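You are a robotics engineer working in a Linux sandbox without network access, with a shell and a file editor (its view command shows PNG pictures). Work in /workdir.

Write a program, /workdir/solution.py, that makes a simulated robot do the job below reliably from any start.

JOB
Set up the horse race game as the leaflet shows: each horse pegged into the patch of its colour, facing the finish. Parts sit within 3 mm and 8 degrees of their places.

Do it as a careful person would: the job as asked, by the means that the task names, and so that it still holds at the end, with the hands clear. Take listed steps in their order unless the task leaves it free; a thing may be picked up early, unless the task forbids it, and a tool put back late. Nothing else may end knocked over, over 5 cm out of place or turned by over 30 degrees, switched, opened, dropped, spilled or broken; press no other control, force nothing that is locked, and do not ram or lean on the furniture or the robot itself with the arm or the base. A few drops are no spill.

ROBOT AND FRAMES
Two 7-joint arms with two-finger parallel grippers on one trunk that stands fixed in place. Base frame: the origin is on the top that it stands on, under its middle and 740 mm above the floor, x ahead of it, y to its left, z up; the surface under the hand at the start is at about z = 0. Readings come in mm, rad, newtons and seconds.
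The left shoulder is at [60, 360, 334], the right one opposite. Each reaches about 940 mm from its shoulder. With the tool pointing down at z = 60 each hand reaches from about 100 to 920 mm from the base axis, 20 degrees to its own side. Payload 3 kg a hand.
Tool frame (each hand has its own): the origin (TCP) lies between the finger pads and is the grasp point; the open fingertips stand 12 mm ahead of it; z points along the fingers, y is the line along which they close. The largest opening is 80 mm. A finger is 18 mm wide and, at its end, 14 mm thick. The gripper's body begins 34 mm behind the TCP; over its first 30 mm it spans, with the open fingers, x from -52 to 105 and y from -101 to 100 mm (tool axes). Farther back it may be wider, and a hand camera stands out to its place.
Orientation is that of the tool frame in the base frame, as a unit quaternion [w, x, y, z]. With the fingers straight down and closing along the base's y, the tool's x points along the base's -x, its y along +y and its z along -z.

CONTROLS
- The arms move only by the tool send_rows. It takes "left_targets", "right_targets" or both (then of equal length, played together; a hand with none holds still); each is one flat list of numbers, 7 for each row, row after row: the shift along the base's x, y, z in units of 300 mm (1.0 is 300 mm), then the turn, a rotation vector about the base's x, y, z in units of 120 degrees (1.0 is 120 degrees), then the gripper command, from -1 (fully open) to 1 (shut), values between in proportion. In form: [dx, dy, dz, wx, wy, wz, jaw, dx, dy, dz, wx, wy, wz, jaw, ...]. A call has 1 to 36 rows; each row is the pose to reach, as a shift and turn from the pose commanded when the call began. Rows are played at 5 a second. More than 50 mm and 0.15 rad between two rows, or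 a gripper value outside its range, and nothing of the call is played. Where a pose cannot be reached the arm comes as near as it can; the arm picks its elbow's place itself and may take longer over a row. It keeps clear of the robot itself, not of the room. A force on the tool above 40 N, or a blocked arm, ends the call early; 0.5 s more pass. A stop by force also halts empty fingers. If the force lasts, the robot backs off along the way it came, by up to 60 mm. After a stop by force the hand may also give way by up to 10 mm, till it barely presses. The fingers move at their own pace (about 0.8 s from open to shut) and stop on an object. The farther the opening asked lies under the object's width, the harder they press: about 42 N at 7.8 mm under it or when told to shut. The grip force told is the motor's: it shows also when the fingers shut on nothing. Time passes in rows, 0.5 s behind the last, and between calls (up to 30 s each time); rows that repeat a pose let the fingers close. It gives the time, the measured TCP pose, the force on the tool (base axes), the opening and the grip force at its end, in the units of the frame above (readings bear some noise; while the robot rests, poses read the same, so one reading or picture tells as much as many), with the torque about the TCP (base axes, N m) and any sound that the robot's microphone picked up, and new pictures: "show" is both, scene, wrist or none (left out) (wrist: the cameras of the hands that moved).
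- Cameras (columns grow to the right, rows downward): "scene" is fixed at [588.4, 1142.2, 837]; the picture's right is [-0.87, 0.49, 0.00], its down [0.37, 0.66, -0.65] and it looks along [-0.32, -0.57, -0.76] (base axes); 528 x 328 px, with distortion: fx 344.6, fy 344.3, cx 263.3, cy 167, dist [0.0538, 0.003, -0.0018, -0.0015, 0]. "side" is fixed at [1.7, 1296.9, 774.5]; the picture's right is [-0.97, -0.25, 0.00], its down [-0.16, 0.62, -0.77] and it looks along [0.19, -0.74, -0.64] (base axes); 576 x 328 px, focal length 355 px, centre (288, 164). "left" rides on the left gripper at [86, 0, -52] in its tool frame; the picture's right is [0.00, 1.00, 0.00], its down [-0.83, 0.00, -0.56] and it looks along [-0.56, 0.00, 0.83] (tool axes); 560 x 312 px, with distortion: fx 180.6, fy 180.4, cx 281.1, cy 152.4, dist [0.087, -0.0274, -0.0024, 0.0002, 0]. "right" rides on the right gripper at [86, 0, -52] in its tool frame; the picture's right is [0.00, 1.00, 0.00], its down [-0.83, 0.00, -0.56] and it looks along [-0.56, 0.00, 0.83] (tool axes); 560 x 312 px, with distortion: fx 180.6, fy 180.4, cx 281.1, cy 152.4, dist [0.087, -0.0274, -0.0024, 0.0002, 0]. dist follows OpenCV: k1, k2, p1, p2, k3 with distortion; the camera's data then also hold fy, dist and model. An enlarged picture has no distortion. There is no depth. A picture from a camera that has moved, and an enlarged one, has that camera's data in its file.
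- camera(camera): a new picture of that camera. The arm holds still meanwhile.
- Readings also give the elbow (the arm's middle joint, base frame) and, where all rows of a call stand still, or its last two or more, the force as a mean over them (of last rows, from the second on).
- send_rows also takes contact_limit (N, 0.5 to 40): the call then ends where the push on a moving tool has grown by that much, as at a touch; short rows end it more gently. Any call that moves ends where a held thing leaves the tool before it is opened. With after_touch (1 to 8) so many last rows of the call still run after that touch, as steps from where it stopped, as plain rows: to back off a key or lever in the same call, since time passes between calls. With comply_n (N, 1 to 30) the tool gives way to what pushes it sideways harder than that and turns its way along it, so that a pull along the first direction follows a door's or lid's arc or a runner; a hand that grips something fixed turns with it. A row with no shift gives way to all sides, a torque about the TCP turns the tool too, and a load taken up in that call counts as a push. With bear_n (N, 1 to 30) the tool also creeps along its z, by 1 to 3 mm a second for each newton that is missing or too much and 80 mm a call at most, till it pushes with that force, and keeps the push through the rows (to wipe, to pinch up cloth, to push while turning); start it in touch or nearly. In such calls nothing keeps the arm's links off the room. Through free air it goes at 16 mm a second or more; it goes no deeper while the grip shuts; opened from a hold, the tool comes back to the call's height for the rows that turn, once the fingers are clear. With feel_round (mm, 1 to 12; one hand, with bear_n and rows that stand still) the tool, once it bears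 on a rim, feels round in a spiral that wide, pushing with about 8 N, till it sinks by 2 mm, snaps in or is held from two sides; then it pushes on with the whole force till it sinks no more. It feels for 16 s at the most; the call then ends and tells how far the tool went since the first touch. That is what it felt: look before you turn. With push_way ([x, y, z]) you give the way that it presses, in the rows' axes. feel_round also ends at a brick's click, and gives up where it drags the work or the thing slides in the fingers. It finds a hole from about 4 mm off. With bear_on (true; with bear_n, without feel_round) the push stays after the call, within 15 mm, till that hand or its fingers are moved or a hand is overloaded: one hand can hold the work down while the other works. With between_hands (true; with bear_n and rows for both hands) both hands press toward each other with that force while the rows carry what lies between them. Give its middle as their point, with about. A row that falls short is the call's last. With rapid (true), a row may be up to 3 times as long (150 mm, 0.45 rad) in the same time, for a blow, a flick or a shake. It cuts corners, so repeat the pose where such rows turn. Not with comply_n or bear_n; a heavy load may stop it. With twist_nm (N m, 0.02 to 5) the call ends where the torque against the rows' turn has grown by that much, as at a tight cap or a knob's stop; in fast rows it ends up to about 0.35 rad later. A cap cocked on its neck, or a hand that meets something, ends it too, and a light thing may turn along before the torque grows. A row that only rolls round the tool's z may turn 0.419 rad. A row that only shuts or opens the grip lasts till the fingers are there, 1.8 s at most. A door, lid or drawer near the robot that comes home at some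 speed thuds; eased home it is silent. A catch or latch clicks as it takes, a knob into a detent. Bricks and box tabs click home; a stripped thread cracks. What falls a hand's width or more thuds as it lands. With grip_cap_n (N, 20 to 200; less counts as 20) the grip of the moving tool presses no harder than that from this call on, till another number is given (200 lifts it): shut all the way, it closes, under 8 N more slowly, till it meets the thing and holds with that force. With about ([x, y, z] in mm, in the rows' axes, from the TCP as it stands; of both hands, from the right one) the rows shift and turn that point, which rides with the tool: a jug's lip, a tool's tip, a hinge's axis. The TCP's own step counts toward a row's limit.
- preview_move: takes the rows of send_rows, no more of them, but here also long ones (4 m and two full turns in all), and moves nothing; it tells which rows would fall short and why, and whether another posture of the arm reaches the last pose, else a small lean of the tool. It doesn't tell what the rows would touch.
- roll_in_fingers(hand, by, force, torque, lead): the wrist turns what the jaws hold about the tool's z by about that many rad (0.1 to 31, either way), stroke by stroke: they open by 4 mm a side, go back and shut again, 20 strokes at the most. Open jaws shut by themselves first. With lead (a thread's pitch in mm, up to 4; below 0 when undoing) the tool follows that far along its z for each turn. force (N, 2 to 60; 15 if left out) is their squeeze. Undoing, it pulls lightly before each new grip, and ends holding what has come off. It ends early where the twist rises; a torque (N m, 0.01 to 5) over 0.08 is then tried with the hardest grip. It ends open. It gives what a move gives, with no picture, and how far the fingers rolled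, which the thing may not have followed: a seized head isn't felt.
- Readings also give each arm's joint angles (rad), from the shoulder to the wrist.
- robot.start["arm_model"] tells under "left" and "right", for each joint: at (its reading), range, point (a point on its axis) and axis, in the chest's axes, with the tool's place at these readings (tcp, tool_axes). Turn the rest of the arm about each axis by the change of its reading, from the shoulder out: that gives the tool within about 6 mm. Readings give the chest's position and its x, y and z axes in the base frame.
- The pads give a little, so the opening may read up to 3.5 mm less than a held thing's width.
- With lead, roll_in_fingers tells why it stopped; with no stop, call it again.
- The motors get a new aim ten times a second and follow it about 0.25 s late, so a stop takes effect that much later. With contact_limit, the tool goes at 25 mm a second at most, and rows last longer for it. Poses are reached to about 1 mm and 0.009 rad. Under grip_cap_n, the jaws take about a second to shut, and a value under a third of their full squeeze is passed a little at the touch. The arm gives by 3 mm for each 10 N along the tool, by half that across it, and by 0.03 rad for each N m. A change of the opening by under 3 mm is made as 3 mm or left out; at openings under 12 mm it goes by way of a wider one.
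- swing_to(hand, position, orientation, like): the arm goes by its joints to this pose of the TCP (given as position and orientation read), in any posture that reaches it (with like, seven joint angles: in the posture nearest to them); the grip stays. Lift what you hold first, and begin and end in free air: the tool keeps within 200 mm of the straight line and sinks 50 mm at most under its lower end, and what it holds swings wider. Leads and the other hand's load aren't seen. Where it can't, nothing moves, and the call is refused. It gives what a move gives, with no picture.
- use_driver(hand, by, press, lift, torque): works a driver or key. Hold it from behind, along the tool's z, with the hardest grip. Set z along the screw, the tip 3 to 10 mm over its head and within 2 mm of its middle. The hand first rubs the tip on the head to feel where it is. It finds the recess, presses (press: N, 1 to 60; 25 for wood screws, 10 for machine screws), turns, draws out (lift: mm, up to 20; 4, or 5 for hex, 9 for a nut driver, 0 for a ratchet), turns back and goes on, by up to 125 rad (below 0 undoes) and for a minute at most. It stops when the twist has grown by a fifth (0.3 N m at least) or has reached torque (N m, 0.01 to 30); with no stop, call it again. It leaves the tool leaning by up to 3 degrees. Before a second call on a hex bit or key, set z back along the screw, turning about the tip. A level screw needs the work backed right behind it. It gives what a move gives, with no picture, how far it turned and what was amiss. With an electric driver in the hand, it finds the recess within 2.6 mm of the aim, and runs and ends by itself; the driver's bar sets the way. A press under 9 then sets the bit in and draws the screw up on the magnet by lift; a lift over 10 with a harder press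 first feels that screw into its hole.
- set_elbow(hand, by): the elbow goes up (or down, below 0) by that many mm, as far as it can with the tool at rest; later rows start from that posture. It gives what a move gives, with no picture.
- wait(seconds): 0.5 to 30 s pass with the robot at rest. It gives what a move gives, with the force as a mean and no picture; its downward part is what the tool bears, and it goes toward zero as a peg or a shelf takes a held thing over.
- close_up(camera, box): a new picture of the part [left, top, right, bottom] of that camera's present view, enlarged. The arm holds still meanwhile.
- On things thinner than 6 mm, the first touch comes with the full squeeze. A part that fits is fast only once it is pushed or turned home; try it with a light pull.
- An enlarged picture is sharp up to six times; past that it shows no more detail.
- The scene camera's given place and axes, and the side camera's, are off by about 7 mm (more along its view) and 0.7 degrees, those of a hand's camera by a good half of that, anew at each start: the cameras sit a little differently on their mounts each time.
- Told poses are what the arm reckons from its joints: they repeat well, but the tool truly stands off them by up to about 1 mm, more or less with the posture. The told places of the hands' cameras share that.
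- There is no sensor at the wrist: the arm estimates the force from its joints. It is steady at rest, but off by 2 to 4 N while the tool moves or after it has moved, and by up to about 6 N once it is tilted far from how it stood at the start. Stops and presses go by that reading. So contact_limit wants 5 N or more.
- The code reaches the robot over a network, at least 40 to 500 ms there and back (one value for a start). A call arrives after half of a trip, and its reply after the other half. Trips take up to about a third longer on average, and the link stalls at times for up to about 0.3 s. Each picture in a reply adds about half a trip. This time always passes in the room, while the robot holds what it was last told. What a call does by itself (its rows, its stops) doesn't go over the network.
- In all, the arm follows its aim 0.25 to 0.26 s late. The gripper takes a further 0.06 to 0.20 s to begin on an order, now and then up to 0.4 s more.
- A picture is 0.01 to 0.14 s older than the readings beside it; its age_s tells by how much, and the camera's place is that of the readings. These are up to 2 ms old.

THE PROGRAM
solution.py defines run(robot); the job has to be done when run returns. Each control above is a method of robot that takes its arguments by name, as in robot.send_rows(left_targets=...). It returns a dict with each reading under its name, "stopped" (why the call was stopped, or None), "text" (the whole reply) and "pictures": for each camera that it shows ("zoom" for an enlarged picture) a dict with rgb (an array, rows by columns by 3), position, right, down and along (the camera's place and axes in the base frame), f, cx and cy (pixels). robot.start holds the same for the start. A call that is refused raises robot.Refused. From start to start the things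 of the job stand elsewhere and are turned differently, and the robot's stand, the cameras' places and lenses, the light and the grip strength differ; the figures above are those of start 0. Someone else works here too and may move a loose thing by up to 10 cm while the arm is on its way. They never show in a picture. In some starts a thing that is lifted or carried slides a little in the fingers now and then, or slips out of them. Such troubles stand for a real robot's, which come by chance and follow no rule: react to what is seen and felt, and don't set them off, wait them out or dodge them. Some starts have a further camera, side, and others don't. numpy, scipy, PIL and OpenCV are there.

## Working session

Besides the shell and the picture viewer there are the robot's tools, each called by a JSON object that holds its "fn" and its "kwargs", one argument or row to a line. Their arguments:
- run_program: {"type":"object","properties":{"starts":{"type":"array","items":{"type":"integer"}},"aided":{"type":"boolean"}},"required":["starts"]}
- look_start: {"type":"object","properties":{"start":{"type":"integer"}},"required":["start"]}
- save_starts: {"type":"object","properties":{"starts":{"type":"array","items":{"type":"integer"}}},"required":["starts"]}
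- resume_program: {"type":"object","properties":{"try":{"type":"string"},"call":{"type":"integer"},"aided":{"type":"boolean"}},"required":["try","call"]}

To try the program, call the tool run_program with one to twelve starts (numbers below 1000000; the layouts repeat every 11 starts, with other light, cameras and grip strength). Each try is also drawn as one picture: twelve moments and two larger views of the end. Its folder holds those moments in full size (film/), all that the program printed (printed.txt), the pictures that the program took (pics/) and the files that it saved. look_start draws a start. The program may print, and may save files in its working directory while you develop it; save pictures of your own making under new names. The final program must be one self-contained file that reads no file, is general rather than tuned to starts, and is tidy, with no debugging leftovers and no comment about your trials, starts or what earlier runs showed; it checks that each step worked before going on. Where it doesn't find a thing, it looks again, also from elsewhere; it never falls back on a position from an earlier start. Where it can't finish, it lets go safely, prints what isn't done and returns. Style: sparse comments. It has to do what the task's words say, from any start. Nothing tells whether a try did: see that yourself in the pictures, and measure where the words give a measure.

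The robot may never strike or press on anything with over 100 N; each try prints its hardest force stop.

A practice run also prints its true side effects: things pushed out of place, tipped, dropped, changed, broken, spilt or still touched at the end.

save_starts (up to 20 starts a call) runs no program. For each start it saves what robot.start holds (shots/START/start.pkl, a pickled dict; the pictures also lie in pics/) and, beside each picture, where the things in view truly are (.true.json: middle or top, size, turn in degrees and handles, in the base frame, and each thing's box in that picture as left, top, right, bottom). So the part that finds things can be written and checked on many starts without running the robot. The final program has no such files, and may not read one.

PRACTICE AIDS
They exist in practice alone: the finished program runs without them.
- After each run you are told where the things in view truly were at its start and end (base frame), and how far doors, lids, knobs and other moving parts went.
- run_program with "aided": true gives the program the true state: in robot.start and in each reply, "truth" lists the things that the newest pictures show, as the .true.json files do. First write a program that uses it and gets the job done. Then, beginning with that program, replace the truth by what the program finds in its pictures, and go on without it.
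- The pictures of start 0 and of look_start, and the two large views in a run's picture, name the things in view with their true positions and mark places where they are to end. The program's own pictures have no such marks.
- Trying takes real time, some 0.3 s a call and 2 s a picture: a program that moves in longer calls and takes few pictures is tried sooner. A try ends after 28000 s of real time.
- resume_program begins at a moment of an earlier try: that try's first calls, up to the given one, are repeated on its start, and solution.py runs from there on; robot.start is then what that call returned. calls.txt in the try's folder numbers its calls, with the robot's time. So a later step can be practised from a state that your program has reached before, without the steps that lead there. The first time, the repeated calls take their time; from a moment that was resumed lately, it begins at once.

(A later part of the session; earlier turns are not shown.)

{"fn": "run_program", "kwargs": {
  "starts": [1430,1431,1432,1433,1434,1435,1436,1437,1438,1439,1440]
}}

```text
start 1430: the program ran to its end; ended at 815 s after 464 calls; force stops 0; side effects: none; picture: runs/048_start1430/film.png
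truly, at the start (base frame, mm): race track board middle [319.0, 469.0, 11.0], turned -92.0 degrees; red horse middle [503.0, 848.0, 25.0], turned -177.0 degrees; blue horse middle [320.0, 925.0, 25.0], turned -27.0 degrees; yellow horse middle [109.0, 737.0, 25.0], turned 20.0 degrees; purple horse middle [131.0, 869.0, 25.0], turned -136.0 degrees; orange horse middle [459.0, 687.0, 25.0], turned -16.0 degrees; black horse middle [57.0, 604.0, 25.0], turned -25.0 degrees; white fence middle [112.0, 222.0, 5.0], turned 52.0 degrees; white fence middle [79.0, 110.0, 20.0], turned 110.0 degrees; white fence middle [359.0, 203.0, 30.0], turned -90.0 degrees; white fence middle [122.0, 536.0, 20.0], turned 86.0 degrees; striped post middle [459.0, 251.0, 58.0], turned -90.0 degrees; striped post middle [459.0, 203.0, 58.0], turned -90.0 degrees; little gold cup middle [459.0, 155.0, 35.0], turned -90.0 degrees; finish beam middle [349.0, 103.0, 13.0], turned -95.0 degrees; vanilla ring donut middle [399.0, 14.0, 18.0], turned -82.0 degrees
truly, at the end (base frame, mm): race track board middle [319.0, 469.0, 11.0], turned -92.0 degrees; red horse middle [413.0, 599.0, 37.0], turned -92.0 degrees; blue horse middle [375.0, 536.0, 37.0], turned -92.0 degrees; yellow horse middle [341.0, 600.0, 37.0], turned -92.0 degrees; purple horse middle [303.0, 538.0, 37.0], turned -92.0 degrees; orange horse middle [269.0, 602.0, 37.0], turned -92.0 degrees; black horse middle [231.0, 540.0, 37.0], turned -91.0 degrees; white fence middle [196.0, 449.0, 32.0], turned -92.0 degrees; white fence middle [200.0, 576.0, 32.0], turned -92.0 degrees; white fence middle [440.0, 442.0, 32.0], turned 88.0 degrees; white fence middle [444.0, 569.0, 32.0], turned -91.0 degrees; striped post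 middle [437.0, 349.0, 60.0], turned -92.0 degrees; striped post middle [193.0, 357.0, 60.0], turned -5.0 degrees; little gold cup middle [332.0, 310.0, 37.0], turned 133.0 degrees; finish beam middle [316.0, 353.0, 110.0], turned -92.0 degrees
Setback: the left arm has no way there
Setback: the left arm has no way there
Setback: the left arm has no way there
Setback: the left arm has no way there
Setback: the left arm has no way there
Setback: the left arm has no way there
Setback: the left arm has no way there
The game is set up.

start 1431: the program ran to its end; ended at 908 s after 474 calls; force stops 0; side effects: none; picture: runs/048_start1431/film.png
truly, at the start (base frame, mm): race track board middle [361.0, 276.0, 11.0], turned -90.0 degrees; red horse middle [353.0, 211.0, 28.0], turned 156.0 degrees; blue horse middle [307.0, 754.0, 25.0], turned -60.0 degrees; yellow horse middle [467.0, 573.0, 25.0], turned 84.0 degrees; purple horse middle [162.0, 492.0, 25.0], turned -148.0 degrees; orange horse middle [464.0, 664.0, 25.0], turned 68.0 degrees; black horse middle [393.0, 682.0, 25.0], turned 173.0 degrees; white fence middle [216.0, -4.0, 30.0], turned -92.0 degrees; white fence middle [261.0, -5.0, 30.0], turned -92.0 degrees; white fence middle [123.0, -16.0, 20.0], turned 61.0 degrees; white fence middle [351.0, -9.0, 30.0], turned -92.0 degrees; striped post middle [408.0, 37.0, 58.0], turned -92.0 degrees; striped post middle [406.0, -11.0, 58.0], turned -92.0 degrees; little gold cup middle [547.0, 22.0, 25.0], turned 60.0 degrees; finish beam middle [347.0, -110.0, 13.0], turned -87.0 degrees; horse block middle [325.0, 580.0, 10.0], turned -90.0 degrees
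truly, at the end (base frame, mm): race track board middle [361.0, 276.0, 11.0], turned -90.0 degrees; red horse middle [451.0, 408.0, 37.0], turned -90.0 degrees; blue horse middle [414.0, 345.0, 37.0], turned -90.0 degrees; yellow horse middle [378.0, 408.0, 37.0], turned -90.0 degrees; purple horse middle [343.0, 345.0, 37.0], turned -89.0 degrees; orange horse middle [306.0, 409.0, 37.0], turned -90.0 degrees; black horse middle [270.0, 344.0, 37.0], turned -90.0 degrees; white fence middle [239.0, 380.0, 32.0], turned 90.0 degrees; white fence middle [483.0, 253.0, 32.0], turned 90.0 degrees; white fence middle [239.0, 253.0, 32.0], turned -90.0 degrees; white fence middle [482.0, 381.0, 32.0], turned -90.0 degrees; striped post middle [483.0, 161.0, 60.0], turned -167.0 degrees; striped post middle [239.0, 160.0, 60.0], turned 163.0 degrees; little gold cup middle [379.0, 119.0, 37.0], turned 135.0 degrees; finish beam middle [362.0, 161.0, 110.0], turned 90.0 degrees
Setback: the purple horse slipped out
The game is set up.

start 1432: the program ran to its end; ended at 813 s after 474 calls; force stops 0; side effects: none; picture: runs/048_start1432/film.png
truly, at the start (base frame, mm): race track board middle [335.0, 180.0, 11.0], turned -90.0 degrees; red horse middle [531.0, 466.0, 25.0], turned -77.0 degrees; blue horse middle [476.0, 602.0, 25.0], turned -172.0 degrees; yellow horse middle [100.0, 173.0, 25.0], turned -136.0 degrees; purple horse middle [111.0, 570.0, 25.0], turned 3.0 degrees; orange horse middle [469.0, 404.0, 25.0], turned -43.0 degrees; black horse middle [378.0, 653.0, 25.0], turned -178.0 degrees; white fence middle [217.0, -130.0, 30.0], turned -54.0 degrees; white fence middle [129.0, -130.0, 20.0], turned -99.0 degrees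; white fence middle [316.0, -101.0, 30.0], turned -94.0 degrees; white fence middle [361.0, -104.0, 30.0], turned -94.0 degrees; striped post middle [419.0, -60.0, 58.0], turned -94.0 degrees; striped post middle [416.0, -108.0, 58.0], turned -94.0 degrees; little gold cup middle [501.0, -107.0, 12.0], turned 93.0 degrees; finish beam middle [332.0, -210.0, 13.0], turned -92.0 degrees; race game leaflet middle [608.0, 142.0, 133.0], turned -88.0 degrees
truly, at the end (base frame, mm): race track board middle [335.0, 179.0, 11.0], turned -90.0 degrees; red horse middle [424.0, 312.0, 37.0], turned -90.0 degrees; blue horse middle [388.0, 248.0, 37.0], turned -89.0 degrees; yellow horse middle [353.0, 312.0, 37.0], turned -90.0 degrees; purple horse middle [316.0, 247.0, 37.0], turned -90.0 degrees; orange horse middle [280.0, 312.0, 37.0], turned -90.0 degrees; black horse middle [244.0, 248.0, 37.0], turned -90.0 degrees; white fence middle [212.0, 155.0, 32.0], turned -90.0 degrees; white fence middle [212.0, 284.0, 32.0], turned 90.0 degrees; white fence middle [456.0, 156.0, 32.0], turned -90.0 degrees; white fence middle [456.0, 283.0, 32.0], turned -90.0 degrees; striped post middle [457.0, 64.0, 60.0], turned -155.0 degrees; striped post middle [213.0, 64.0, 60.0], turned 147.0 degrees; little gold cup middle [353.0, 22.0, 37.0], turned 9.0 degrees; finish beam middle [335.0, 64.0, 110.0], turned -90.0 degrees
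Setback: the yellow horse did not go in
Setback: the left arm was stopped
Setback: the left arm has no way there
The game is set up.

start 1433: the program ran to its end; ended at 719 s after 462 calls; force stops 0; side effects: none; picture: runs/048_start1433/film.png
truly, at the start (base frame, mm): race track board middle [333.0, 36.0, 11.0], turned -86.0 degrees; red horse middle [214.0, 465.0, 25.0], turned -81.0 degrees; blue horse middle [457.0, 277.0, 25.0], turned 90.0 degrees; yellow horse middle [279.0, 502.0, 25.0], turned 74.0 degrees; purple horse middle [59.0, 175.0, 25.0], turned 123.0 degrees; orange horse middle [500.0, 296.0, 25.0], turned -97.0 degrees; black horse middle [438.0, 504.0, 25.0], turned -158.0 degrees; white fence middle [225.0, -248.0, 30.0], turned -90.0 degrees; white fence middle [93.0, -128.0, 20.0], turned 95.0 degrees; white fence middle [315.0, -248.0, 30.0], turned -90.0 degrees; white fence middle [111.0, -207.0, 20.0], turned -1.0 degrees; striped post middle [415.0, -200.0, 58.0], turned -90.0 degrees; striped post middle [415.0, -248.0, 58.0], turned -90.0 degrees; little gold cup middle [516.0, -275.0, 25.0], turned 66.0 degrees; finish beam middle [357.0, -355.0, 13.0], turned -85.0 degrees; race game leaflet middle [615.0, 16.0, 133.0], turned -90.0 degrees
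truly, at the end (base frame, mm): race track board middle [334.0, 35.0, 11.0], turned -86.0 degrees; red horse middle [415.0, 173.0, 37.0], turned -86.0 degrees; blue horse middle [383.0, 107.0, 37.0], turned -87.0 degrees; yellow horse middle [344.0, 168.0, 37.0], turned -86.0 degrees; purple horse middle [312.0, 102.0, 37.0], turned -86.0 degrees; orange horse middle [272.0, 163.0, 37.0], turned -86.0 degrees; black horse middle [240.0, 97.0, 37.0], turned -87.0 degrees; white fence middle [457.0, 19.0, 32.0], turned -86.0 degrees; white fence middle [206.0, 132.0, 32.0], turned -86.0 degrees; white fence middle [449.0, 147.0, 32.0], turned -86.0 degrees; white fence middle [214.0, 4.0, 32.0], turned -86.0 degrees; striped post middle [463.0, -72.0, 60.0], turned -56.0 degrees; striped post middle [219.0, -88.0, 60.0], turned 94.0 degrees; little gold cup middle [362.0, -121.0, 37.0], turned -126.0 degrees; finish beam middle [341.0, -80.0, 110.0], turned 94.0 degrees
Setback: the fence slipped out
The game is set up.

start 1434: the program ran to its end; ended at 773 s after 458 calls; force stops 0; side effects: none; picture: runs/048_start1434/film.png
truly, at the start (base frame, mm): race track board middle [310.0, 385.0, 11.0], turned -91.0 degrees; red horse middle [527.0, 662.0, 25.0], turned -47.0 degrees; blue horse middle [157.0, 776.0, 25.0], turned -36.0 degrees; yellow horse middle [250.0, 637.0, 35.0], turned -90.0 degrees; purple horse middle [484.0, 814.0, 25.0], turned -153.0 degrees; orange horse middle [59.0, 637.0, 25.0], turned -143.0 degrees; black horse middle [378.0, 809.0, 25.0], turned 11.0 degrees; white fence middle [225.0, 102.0, 30.0], turned -90.0 degrees; white fence middle [270.0, 102.0, 30.0], turned -90.0 degrees; white fence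 middle [315.0, 102.0, 30.0], turned -90.0 degrees; white fence middle [549.0, 96.0, 20.0], turned 47.0 degrees; striped post middle [415.0, 150.0, 58.0], turned -90.0 degrees; striped post middle [415.0, 102.0, 58.0], turned -90.0 degrees; little gold cup middle [130.0, 180.0, 25.0], turned 147.0 degrees; finish beam middle [274.0, -6.0, 13.0], turned -89.0 degrees; race game leaflet middle [616.0, 387.0, 133.0], turned -90.0 degrees
truly, at the end (base frame, mm): race track board middle [310.0, 384.0, 11.0], turned -91.0 degrees; red horse middle [403.0, 514.0, 37.0], turned -91.0 degrees; blue horse middle [366.0, 451.0, 37.0], turned -91.0 degrees; yellow horse middle [331.0, 515.0, 37.0], turned -91.0 degrees; purple horse middle [294.0, 453.0, 37.0], turned -91.0 degrees; orange horse middle [259.0, 517.0, 37.0], turned -91.0 degrees; black horse middle [222.0, 454.0, 37.0], turned -92.0 degrees; white fence middle [190.0, 491.0, 32.0], turned 89.0 degrees; white fence middle [188.0, 363.0, 32.0], turned -91.0 degrees; white fence middle [434.0, 485.0, 32.0], turned -91.0 degrees; white fence middle [432.0, 357.0, 32.0], turned 88.0 degrees; striped post middle [430.0, 265.0, 60.0], turned 164.0 degrees; striped post middle [186.0, 270.0, 60.0], turned -3.0 degrees; little gold cup middle [325.0, 226.0, 37.0], turned 176.0 degrees; finish beam middle [308.0, 268.0, 110.0], turned -91.0 degrees
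Setback: the fence slipped out
The game is set up.

start 1435: the program ran to its end; ended at 979 s after 525 calls; force stops 0; side effects: none; picture: runs/048_start1435/film.png
truly, at the start (base frame, mm): race track board middle [343.0, 383.0, 11.0], turned -89.0 degrees; red horse middle [83.0, 662.0, 25.0], turned -25.0 degrees; blue horse middle [512.0, 700.0, 25.0], turned 83.0 degrees; yellow horse middle [460.0, 629.0, 25.0], turned 163.0 degrees; purple horse middle [182.0, 675.0, 6.0], turned 164.0 degrees; orange horse middle [63.0, 496.0, 25.0], turned -127.0 degrees; black horse middle [353.0, 827.0, 25.0], turned -46.0 degrees; white fence middle [216.0, 72.0, 30.0], turned 125.0 degrees; white fence middle [270.0, 102.0, 30.0], turned -90.0 degrees; white fence middle [328.0, 179.0, 20.0], turned -179.0 degrees; white fence middle [360.0, 102.0, 30.0], turned -90.0 degrees; striped post middle [415.0, 150.0, 58.0], turned -90.0 degrees; striped post middle [415.0, 102.0, 58.0], turned -90.0 degrees; little gold cup middle [519.0, 115.0, 25.0], turned -154.0 degrees; finish beam middle [271.0, -6.0, 13.0], turned -89.0 degrees; vanilla ring donut middle [399.0, -86.0, 18.0], turned -82.0 degrees
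truly, at the end (base frame, mm): race track board middle [343.0, 383.0, 11.0], turned -89.0 degrees; red horse middle [429.0, 518.0, 37.0], turned -89.0 degrees; blue horse middle [395.0, 453.0, 37.0], turned -89.0 degrees; yellow horse middle [358.0, 516.0, 37.0], turned -88.0 degrees; purple horse middle [323.0, 451.0, 37.0], turned -88.0 degrees; orange horse middle [286.0, 514.0, 37.0], turned -89.0 degrees; black horse middle [251.0, 449.0, 37.0], turned -88.0 degrees; white fence middle [218.0, 485.0, 32.0], turned -89.0 degrees; white fence middle [466.0, 362.0, 32.0], turned 91.0 degrees; white fence middle [462.0, 490.0, 32.0], turned -89.0 degrees; white fence middle [221.0, 357.0, 32.0], turned 91.0 degrees; striped post middle [467.0, 270.0, 60.0], turned -163.0 degrees; striped post middle [223.0, 264.0, 60.0], turned -44.0 degrees; little gold cup middle [364.0, 226.0, 37.0], turned 87.0 degrees; finish beam middle [346.0, 267.0, 110.0], turned -89.0 degrees
Setback: the fence slipped out
Setback: the fence slipped out
The game is set up.

start 1436: the program ran to its end; ended at 931 s after 492 calls; force stops 0; side effects: none; picture: runs/048_start1436/film.png
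truly, at the start (base frame, mm): race track board middle [325.0, 272.0, 11.0], turned -91.0 degrees; red horse middle [330.0, 749.0, 25.0], turned 58.0 degrees; blue horse middle [512.0, 582.0, 25.0], turned 6.0 degrees; yellow horse middle [218.0, 723.0, 25.0], turned 168.0 degrees; purple horse middle [78.0, 539.0, 25.0], turned 92.0 degrees; orange horse middle [169.0, 498.0, 25.0], turned -139.0 degrees; black horse middle [519.0, 642.0, 25.0], turned 111.0 degrees; white fence middle [72.0, 194.0, 20.0], turned -38.0 degrees; white fence middle [117.0, 28.0, 20.0], turned 41.0 degrees; white fence middle [322.0, -10.0, 30.0], turned -88.0 degrees; white fence middle [367.0, -8.0, 30.0], turned -88.0 degrees; striped post middle [420.0, 42.0, 58.0], turned -88.0 degrees; striped post middle [422.0, -6.0, 58.0], turned -88.0 degrees; little gold cup middle [72.0, -72.0, 25.0], turned -29.0 degrees; finish beam middle [466.0, -113.0, 13.0], turned 91.0 degrees; race game leaflet middle [586.0, 332.0, 133.0], turned -90.0 degrees
truly, at the end (base frame, mm): race track board middle [323.0, 273.0, 11.0], turned -91.0 degrees; red horse middle [417.0, 403.0, 37.0], turned -91.0 degrees; blue horse middle [379.0, 339.0, 37.0], turned -92.0 degrees; yellow horse middle [345.0, 405.0, 37.0], turned -92.0 degrees; purple horse middle [307.0, 342.0, 37.0], turned -91.0 degrees; orange horse middle [273.0, 406.0, 37.0], turned -91.0 degrees; black horse middle [235.0, 343.0, 37.0], turned -91.0 degrees; white fence middle [204.0, 380.0, 32.0], turned 89.0 degrees; white fence middle [200.0, 252.0, 32.0], turned -91.0 degrees; white fence middle [444.0, 245.0, 32.0], turned -91.0 degrees; white fence middle [448.0, 374.0, 32.0], turned -92.0 degrees; striped post middle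 [442.0, 153.0, 60.0], turned 98.0 degrees; striped post middle [198.0, 160.0, 60.0], turned 166.0 degrees; little gold cup middle [337.0, 115.0, 37.0], turned 29.0 degrees; finish beam middle [321.0, 157.0, 110.0], turned -92.0 degrees
Setback: the post slipped out
The game is set up.

start 1437: the program ran to its end; ended at 998 s after 576 calls; force stops 0; side effects: none; picture: runs/048_start1437/film.png
truly, at the start (base frame, mm): race track board middle [335.0, 380.0, 11.0], turned -90.0 degrees; red horse middle [480.0, 681.0, 25.0], turned -138.0 degrees; blue horse middle [124.0, 643.0, 25.0], turned 101.0 degrees; yellow horse middle [471.0, 625.0, 25.0], turned -10.0 degrees; purple horse middle [135.0, 491.0, 25.0], turned -30.0 degrees; orange horse middle [400.0, 637.0, 35.0], turned -90.0 degrees; black horse middle [178.0, 647.0, 6.0], turned 148.0 degrees; white fence middle [240.0, 117.0, 30.0], turned -96.0 degrees; white fence middle [285.0, 112.0, 30.0], turned -96.0 degrees; white fence middle [111.0, 142.0, 20.0], turned 42.0 degrees; white fence middle [375.0, 103.0, 30.0], turned -96.0 degrees; striped post middle [434.0, 146.0, 58.0], turned -96.0 degrees; striped post middle [430.0, 98.0, 58.0], turned -96.0 degrees; little gold cup middle [516.0, 105.0, 25.0], turned 85.0 degrees; finish beam middle [335.0, -4.0, 13.0], turned -90.0 degrees; race game leaflet middle [607.0, 381.0, 133.0], turned -94.0 degrees
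truly, at the end (base frame, mm): race track board middle [335.0, 380.0, 11.0], turned -90.0 degrees; red horse middle [425.0, 512.0, 37.0], turned -90.0 degrees; blue horse middle [389.0, 449.0, 37.0], turned -90.0 degrees; yellow horse middle [353.0, 512.0, 37.0], turned -90.0 degrees; purple horse middle [317.0, 448.0, 37.0], turned -90.0 degrees; orange horse middle [281.0, 512.0, 37.0], turned -90.0 degrees; black horse middle [245.0, 448.0, 37.0], turned -90.0 degrees; white fence middle [213.0, 484.0, 32.0], turned 90.0 degrees; white fence middle [213.0, 356.0, 32.0], turned 90.0 degrees; white fence middle [457.0, 485.0, 32.0], turned -90.0 degrees; striped post middle [457.0, 265.0, 60.0], turned 40.0 degrees; striped post middle [213.0, 264.0, 60.0], turned -50.0 degrees; little gold cup middle [353.0, 222.0, 37.0], turned -156.0 degrees; finish beam middle [335.0, 265.0, 110.0], turned -90.0 degrees
Setback: the left arm has no way there
The game is set up.

start 1438: the program ran to its end; ended at 711 s after 390 calls; force stops 0; side effects: none; picture: runs/048_start1438/film.png
truly, at the start (base frame, mm): race track board middle [341.0, -512.0, 11.0], turned -92.0 degrees; red horse middle [325.0, -263.0, 35.0], turned -90.0 degrees; blue horse middle [475.0, -77.0, 25.0], turned -66.0 degrees; yellow horse middle [137.0, -238.0, 25.0], turned 24.0 degrees; purple horse middle [138.0, -473.0, 25.0], turned -153.0 degrees; orange horse middle [206.0, -82.0, 25.0], turned -10.0 degrees; black horse middle [544.0, -174.0, 25.0], turned -173.0 degrees; white fence middle [225.0, -798.0, 30.0], turned -90.0 degrees; white fence middle [270.0, -798.0, 30.0], turned -90.0 degrees; white fence middle [116.0, -595.0, 20.0], turned -84.0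 degrees; white fence middle [130.0, -774.0, 20.0], turned 31.0 degrees; striped post middle [415.0, -750.0, 58.0], turned -90.0 degrees; striped post middle [415.0, -798.0, 58.0], turned -90.0 degrees; little gold cup middle [469.0, -748.0, 25.0], turned -119.0 degrees; finish beam middle [375.0, -908.0, 13.0], turned -89.0 degrees; fence block middle [325.0, -798.0, 10.0], turned -90.0 degrees
truly, at the end (base frame, mm): race track board middle [341.0, -511.0, 11.0], turned -92.0 degrees; red horse middle [435.0, -382.0, 37.0], turned -92.0 degrees; blue horse middle [397.0, -444.0, 37.0], turned -91.0 degrees; yellow horse middle [363.0, -379.0, 37.0], turned -92.0 degrees; purple horse middle [325.0, -442.0, 37.0], turned -91.0 degrees; orange horse middle [291.0, -377.0, 37.0], turned -92.0 degrees; black horse middle [253.0, -440.0, 37.0], turned -92.0 degrees; white fence middle [222.0, -404.0, 32.0], turned -92.0 degrees; white fence middle [463.0, -539.0, 32.0], turned -92.0 degrees; white fence middle [466.0, -411.0, 32.0], turned -92.0 degrees; white fence middle [219.0, -531.0, 32.0], turned 88.0 degrees; striped post middle [460.0, -630.0, 60.0], turned 44.0 degrees; striped post middle [216.0, -623.0, 60.0], turned 76.0 degrees; little gold cup middle [354.0, -669.0, 37.0], turned 133.0 degrees; finish beam middle [338.0, -627.0, 110.0], turned -91.0 degrees
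The game is set up.

start 1439: the program ran to its end; ended at 1679 s after 713 calls; force stops 0; side effects: none; picture: runs/048_start1439/film.png
truly, at the start (base frame, mm): race track board middle [339.0, 478.0, 11.0], turned -93.0 degrees; red horse middle [150.0, 493.0, 25.0], turned 53.0 degrees; blue horse middle [302.0, 939.0, 25.0], turned -119.0 degrees; yellow horse middle [130.0, 827.0, 25.0], turned -157.0 degrees; purple horse middle [93.0, 645.0, 25.0], turned -3.0 degrees; orange horse middle [466.0, 715.0, 25.0], turned 111.0 degrees; black horse middle [554.0, 812.0, 25.0], turned 54.0 degrees; white fence middle [225.0, 202.0, 30.0], turned -90.0 degrees; white fence middle [270.0, 202.0, 30.0], turned -90.0 degrees; white fence middle [566.0, 179.0, 20.0], turned -141.0 degrees; white fence middle [360.0, 202.0, 30.0], turned -90.0 degrees; striped post middle [415.0, 250.0, 58.0], turned -90.0 degrees; striped post middle [415.0, 202.0, 58.0], turned -90.0 degrees; little gold cup middle [119.0, 229.0, 25.0], turned 120.0 degrees; finish beam middle [389.0, 87.0, 13.0], turned -88.0 degrees; vanilla ring donut middle [399.0, 14.0, 18.0], turned -82.0 degrees
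truly, at the end (base frame, mm): race track board middle [338.0, 476.0, 11.0], turned -93.0 degrees; red horse middle [434.0, 603.0, 37.0], turned -92.0 degrees; blue horse middle [395.0, 542.0, 37.0], turned -93.0 degrees; yellow horse middle [362.0, 607.0, 37.0], turned -93.0 degrees; purple horse middle [323.0, 545.0, 37.0], turned -93.0 degrees; orange horse middle [291.0, 610.0, 37.0], turned -92.0 degrees; black horse middle [252.0, 548.0, 37.0], turned -93.0 degrees; white fence middle [221.0, 585.0, 32.0], turned 88.0 degrees; white fence middle [215.0, 457.0, 32.0], turned -93.0 degrees; white fence middle [459.0, 446.0, 32.0], turned 87.0 degrees; white fence middle [465.0, 574.0, 32.0], turned -93.0 degrees; striped post middle [455.0, 354.0, 60.0], turned -93.0 degrees; striped post middle [211.0, 365.0, 60.0], turned -4.0 degrees; little gold cup middle [117.0, 291.0, 11.0], turned 145.0 degrees; finish beam middle [334.0, 360.0, 110.0], turned -93.0 degrees
Setback: the fence slipped out
Setback: the right arm has no way there
Setback: there is no way to bring the cup to its place
Setback: there is no way to bring the cup to its place
Setback: there is no way to bring the cup to its place
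Setback: there is no way to bring the cup to its place
Setback: there is no way to bring the cup to its place
Setback: there is no way to bring the cup to its place
Setback: there is no way to bring the cup to its place
Setback: there is no way to bring the cup to its place
Setback: there is no way to bring the cup to its place
Setback: there is no way to bring the cup to its place
Setback: there is no way to bring the cup to its place
Setback: there is no way to bring the cup to its place
Setback: there is no way to bring the cup to its place
Setback: there is no way to bring the cup to its place
Setback: there is no way to bring the cup to its place
Not set up: cup

start 1440: the program ran to its end; ended at 669 s after 421 calls; force stops 0; side effects: none; picture: runs/048_start1440/film.png
truly, at the start (base frame, mm): race track board middle [318.0, -27.0, 11.0], turned -90.0 degrees; red horse middle [83.0, 177.0, 25.0], turned 109.0 degrees; blue horse middle [475.0, 347.0, 25.0], turned -62.0 degrees; yellow horse middle [135.0, 166.0, 25.0], turned 102.0 degrees; purple horse middle [299.0, 317.0, 35.0], turned -90.0 degrees; orange horse middle [373.0, 231.0, 35.0], turned -90.0 degrees; black horse middle [302.0, 410.0, 25.0], turned 33.0 degrees; white fence middle [225.0, -298.0, 30.0], turned -90.0 degrees; white fence middle [80.0, -191.0, 20.0], turned 100.0 degrees; white fence middle [315.0, -298.0, 30.0], turned -90.0 degrees; white fence middle [577.0, -256.0, 20.0], turned -125.0 degrees; striped post middle [415.0, -250.0, 58.0], turned -90.0 degrees; striped post middle [415.0, -298.0, 58.0], turned -90.0 degrees; little gold cup middle [493.0, -331.0, 11.0], turned 77.0 degrees; finish beam middle [273.0, -408.0, 13.0], turned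 -94.0 degrees; race game leaflet middle [605.0, 29.0, 133.0], turned -92.0 degrees
truly, at the end (base frame, mm): race track board middle [318.0, -27.0, 11.0], turned -90.0 degrees; red horse middle [409.0, 104.0, 37.0], turned -90.0 degrees; blue horse middle [373.0, 41.0, 37.0], turned -90.0 degrees; yellow horse middle [337.0, 105.0, 37.0], turned -90.0 degrees; purple horse middle [301.0, 41.0, 37.0], turned -89.0 degrees; orange horse middle [265.0, 105.0, 37.0], turned -90.0 degrees; black horse middle [228.0, 41.0, 37.0], turned -90.0 degrees; white fence middle [196.0, -50.0, 32.0], turned 89.0 degrees; white fence middle [197.0, 78.0, 32.0], turned 90.0 degrees; white fence middle [440.0, -52.0, 32.0], turned 89.0 degrees; white fence middle [441.0, 76.0, 32.0], turned -90.0 degrees; striped post middle [440.0, -144.0, 60.0], turned -75.0 degrees; striped post middle [195.0, -142.0, 60.0], turned -90.0 degrees; little gold cup middle [335.0, -185.0, 37.0], turned -90.0 degrees; finish beam middle [318.0, -143.0, 110.0], turned -90.0 degrees; chocolate ring donut middle [241.0, -644.0, 18.0], turned 169.0 degrees
The game is set up.
```

```bash
cd /workdir; grep -n "cup" runs/048_start1439/log.txt | head -3 | cut -c1-160; awk '/=== +cup/{k=1} k' runs/048_start1439/log.txt | grep -v "tour\|seat \|stock\|===" | cut -c1-200 | head -48
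```

```text
14:  70  106.6   30    search cup [(0.82, 119, 229, 25), (0.52, 120, 228, 25), (0.52, 115, 225, 12), (0.51, 104, 220, 12), (0.47, 367, 607, 34)]
263: 372  678.9  166 ===  cup [158.  18.   0.]
264: 372  678.9  169  plan cup [118.8 229.2  25. ] 1.5 [r c0.9 tilt30 roll0 at[-0.  0. 32.] w26+14] [r c0.6 tilt30 roll0 at[-0.  0. 32.] w26+7]
 372  678.9  169  plan cup [118.8 229.2  25. ] 1.5 [r c0.9 tilt30 roll0 at[-0.  0. 32.] w26+14] [r c0.6 tilt30 roll0 at[-0.  0. 32.] w26+7]
 372  678.9  169   pick
 381  699.4  170     fit inspect cup 0.07 [ 3.2 -1.3 -0.  -0.   0.  -0. ] yaw 0.0 tilt 0.0 
 381  699.4  170 HUNT cup
 397  724.9  174    search cup [(0.94, 46, 232, 12), (0.7, 46, 230, 12), (0.66, 35, 233, 12), (0.64, 35, 233, 12)]
 397  724.9  174  found cup [ 46.3 232.3  11.7] tilt 87 0 
 397  724.9  182  plan cup [ 46.3 232.3  11.7] NO WAY
 397  724.9  182 MAKE ROOM cup [ 46.3 232.3  11.7]
 397  724.9  183   hindrance []
 397  724.9  253 SHOVE cup [ 46.3 232.3  11.7] right tilt 45 [ 29.8 230.8  39.7] [132.7 -18.5   0. ]
 402  764.7  255     fit inspect cup 0.80 [ 0.6 -0.2 -0.1  0.   0.  -0.1] yaw -92.0 tilt 87.0 
 404  770.3  255    rows r 5 [ 30.1 231.1  40. ] F [-1.   1.9  0. ] w 0.0  the force on the tool changed by as much as was a
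 406  778.0  255   shoved to [179.1 213.4  11.7] 
 406  778.0  255 HUNT cup
 416  786.7  258    search cup [(0.77, 39, 230, 12), (0.77, 52, 229, 12), (0.62, 53, 225, 12), (0.59, 41, 225, 12), (0.46, 68, 226, 25)]
 416  786.7  274    tumbled cup [(0.74, 50, 230, 8, 89), (0.74, 50, 230, 9, 89), (0.71, 50, 230, 9, 91), (0.7, 49, 230, 8, 87)]
 416  786.7  274  found cup [ 39.3 230.3  11.7] tilt 87 2 
 416  786.7  282  plan cup [ 39.3 230.3  11.7] NO WAY
 416  786.7  282 MAKE ROOM cup [ 39.3 230.3  11.7]
 416  786.7  283   hindrance []
 416  786.7  353 SHOVE cup [ 39.3 230.3  11.7] left tilt 45 [ 56.2 226.9  39.7] [132.7 -18.5   0. ]
 421  830.3  354   REFUSED swing_to left [ 56.2 226.9  99.7] it found no way there; nothing moved
 425  836.8  354     fit inspect cup 0.24 [ 0.1 -0.5 -0.2  0.   0.   1.9] yaw 87.5 tilt 87.0 
 425  836.8  354     fit inspect cup 0.74 [ 2.  -0.2 -1.1 -0.  -0.   0.7] yaw -91.1 tilt 87.0 
 425  836.8  354     fit inspect cup 0.74 [ 1.   4.4 -1.1 -0.  -0.  12.9] yaw -91.2 tilt 87.0 
 425  836.8  354   shoved to [ 54.2 229.2  10.6] 
 425  836.8  362  plan cup [ 54.2 229.2  10.6] NO WAY
 425  836.8  362 MAKE ROOM cup [ 54.2 229.2  10.6]
 425  836.8  363   hindrance []
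 425  836.8  425 SHOVE cup [ 54.2 229.2  10.6] right tilt 45 [-28.1 224.7  27.8] [101.  -14.1   0. ]
 431  879.8  435 HALT in make_room the right arm has no way there
 431  879.8  442  plan cup [ 54.2 229.2  10.6] NO WAY
 431  879.8  442 MAKE ROOM cup [ 54.2 229.2  10.6]
 431  879.8  443   hindrance []
 431  879.8  506 SHOVE cup [ 54.2 229.2  10.6] left tilt 45 [-10.8 198.9  17.8] [86.5 18.5  0. ]
 434  916.1  508   REFUSED swing_to left [-10.8 198.9 122.8] it found no way there; nothing moved
 437  920.0  508   REFUSED swing_to left [-10.8 198.9  77.8] it found no way there; nothing moved
 441  921.8  508     fit inspect cup 0.58 [ 0.3 -0.5 -0.4 -0.  -0.  -1. ] yaw -92.1 tilt 87.1 
 446  933.8  508   shoved to [140.  247.7  10.6] 
 446  933.8  508 HUNT cup
 455  943.9  510    search cup [(0.85, 95, 261, 12), (0.63, 98, 257, 12), (0.62, 85, 253, 12), (0.53, 98, 253, 12)]
 455  943.9  525    tumbled cup [(0.78, 94, 261, 10, 88), (0.77, 93, 261, 10, 88), (0.77, 93, 261, 10, 88), (0.77, 93, 260, 10, 87)]
 455  943.9  525  found cup [ 95.  260.6  11.7] tilt 87 0 
 455  943.9  533  plan cup [ 95.  260.6  11.7] NO WAY
 455  943.9  533 MAKE ROOM cup [ 95.  260.6  11.7]
 455  943.9  534   hindrance []
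 455  943.9  646 SHOVE cup [ 95.  260.6  11.7] left tilt 60 [ 55.2 215.2  26.8] [67.8 38.5  0. ]
 459  980.3  646     fit inspect cup 0.70 [-2.1 -1.6 -0.3  0.  -0.  -0.6] yaw -47.7 tilt 87.0 
```

```bash
cd /workdir; grep -B4 "has no way there" runs/048_start1430/log.txt | grep -v "   pick$\|  place$" | cut -c1-190 | head -30; echo; grep -B16 -A10 "did not go in" runs/048_start1432/log.txt | grep -v "fit aim\|^left_\|^right_" | cut -c1-180 | head -40
```

```text
 241  376.8  104    closed True 7.3 8
 243  378.0  104     gauge 0.60 0.60 0.60 0.42 0.51 0.59 0.45 0.49 n8 0.60  [-0.3  0.3 -0.1] [ 0.6  0.3 -0.2] tilt 4.4 
 243  378.0  104  plan fence [ 78.7 109.4  80.6] 3.6 [l c3.6 tilt1 roll1 at[-24.  -0.  23.] w8+7]
 243  378.0  106 HALT in place the left arm has no way there
 243  378.0  106  plan fence [ 78.7 109.4  80.6] 6.4 [l c6.4 tilt1 roll1 at[-24.  -0.  23.] w8+7]
 243  378.0  110 HALT in place the left arm has no way there
 243  378.0  110  plan fence [ 78.7 109.4  80.6] 9.3 [l c9.3 tilt1 roll1 at[-24.  -0.  23.] w8+7]
 243  378.0  112 HALT in place the left arm has no way there
 243  378.0  116  plan fence [ 78.7 109.4  80.6] 12.0 [l c12.0 tilt1 roll1 at[-24.  -0.  23.] w8+7]
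 243  378.0  119 HALT in place the left arm has no way there
 243  378.0  119 SET ASIDE
 243  378.0  124 HALT in set_aside the left arm has no way there
 243  378.0  124 SET ASIDE
 243  378.0  130 HALT in set_aside the left arm has no way there
 243  378.0  130 SET ASIDE
 243  378.0  136 HALT in set_aside the left arm has no way there

  88  164.0   73   place
  92  171.3   76     gauge 0.26 0.27 0.29 0.27 0.26 0.26 0.26 0.26 n68 0.32  [0. 0. 0.] [ 0.  0. -0.] tilt 0.1 
  94  176.9   78     gauge 0.28 0.28 0.30 0.28 0.30 0.29 0.29 0.28 n68 0.32  [0. 0. 0.] [ 0.  0. -0.] tilt 0.3 
  95  181.5   78    rows r 7 [352.3 312.6  50.9] F [ 2.2 -2.3  1.9] w 58.2  the force on the tool changed by as much as was a
  95  181.5   78    INSERT False 7.2 [0.1 0.2 7.1]
  97  182.7   82     gauge 0.28 0.28 0.26 0.25 0.31 0.29 0.29 0.28 n68 0.33  [0. 0. 0.] [ 0.  0. -0.] tilt 0.1 
  98  188.1   82    rows r 7 [352.4 311.9  50.6] F [ 0.6 -1.   0.4] w 57.9  the force on the tool changed by as much as was a
  98  188.1   82    INSERT False 7.0 [ 0.  -0.2  6.9]
 100  189.3   85     gauge 0.25 0.31 0.28 0.24 0.27 0.30 0.39 0.31 n68 0.39  [0. 0. 0.] [ 0.  0. -0.] tilt 0.1 
 101  194.9   85    rows r 7 [352.4 312.1  45.9] F [ 1.5 -0.8 -0.3] w 55.6  the force on the tool changed by as much as was a
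 102  194.9   88     gauge 0.20 0.20 0.22 0.20 0.18 0.22 0.23 0.22 n67 0.77 SLID [-1.  -2.4 -8.9] [ 1.8 -2.2  0.3] tilt 2.9 
 102  194.9   88    INSERT False 2.1 [ 0.4 -0.1  2.1]
 103  199.4   88 HALT in place the yellow horse did not go in
 103  199.4   92  plan yellow horse [354.5 314.2 108.2] NO WAY
 103  199.4   92 SET ASIDE
 107  215.9   95    rows r 3 [ 558.  -164.3   21.6] F [ 3.   0.7 -0.5] w 54.9  the force on the tool changed by as much as was a
 109  218.3   95 HUNT yellow horse
 114  220.7   96 tour [array([374.3, -65.2, 377.2])]
 119  223.8   96 tour [array([ 374.8, -365.3,  376.4])]
 119  223.8   97     seat yellow horse False False 0.00 0.00 0.00 0.00 
 119  223.8   98    search yellow horse [(1.06, 556, -167, 25), (1.05, 556, -167, 25), (0.81, 557, -168, 25), (0.72, 554, -169, 25)]
 119  223.8   98 stock; missing [] True
 119  223.8   98  found yellow horse [ 556.4 -167.4   24.7] tilt 0 0 
```

```bash
cd /workdir && ls && wc -l src/*.py && cat dev/mk.sh && diff -r src src_bak14 && echo same
```

```text
dev
pics
runs
shots
solution.py
src
src_bak1
src_bak10
src_bak11
src_bak12
src_bak13
src_bak14
src_bak2
src_bak3
src_bak4
src_bak5
src_bak6
src_bak7
src_bak8
src_bak9
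start0
   147 src/a_geometry.py
   140 src/b2_models.py
   157 src/b_shapes.py
   117 src/c_kinematics.py
   111 src/d2_matching.py
   163 src/d_vision.py
   303 src/e_motion.py
   137 src/f_cell.py
   123 src/g_finding.py
   340 src/h_planning.py
   264 src/i_survey.py
   391 src/j_job.py
  2393 total
#!/bin/sh
cd /workdir; cat src/a_geometry.py src/b_shapes.py src/b2_models.py src/c_kinematics.py src/d_vision.py src/d2_matching.py src/g_finding.py src/e_motion.py src/f_cell.py src/h_planning.py src/i_survey.py src/j_job.py "$@" > solution.py
same
```

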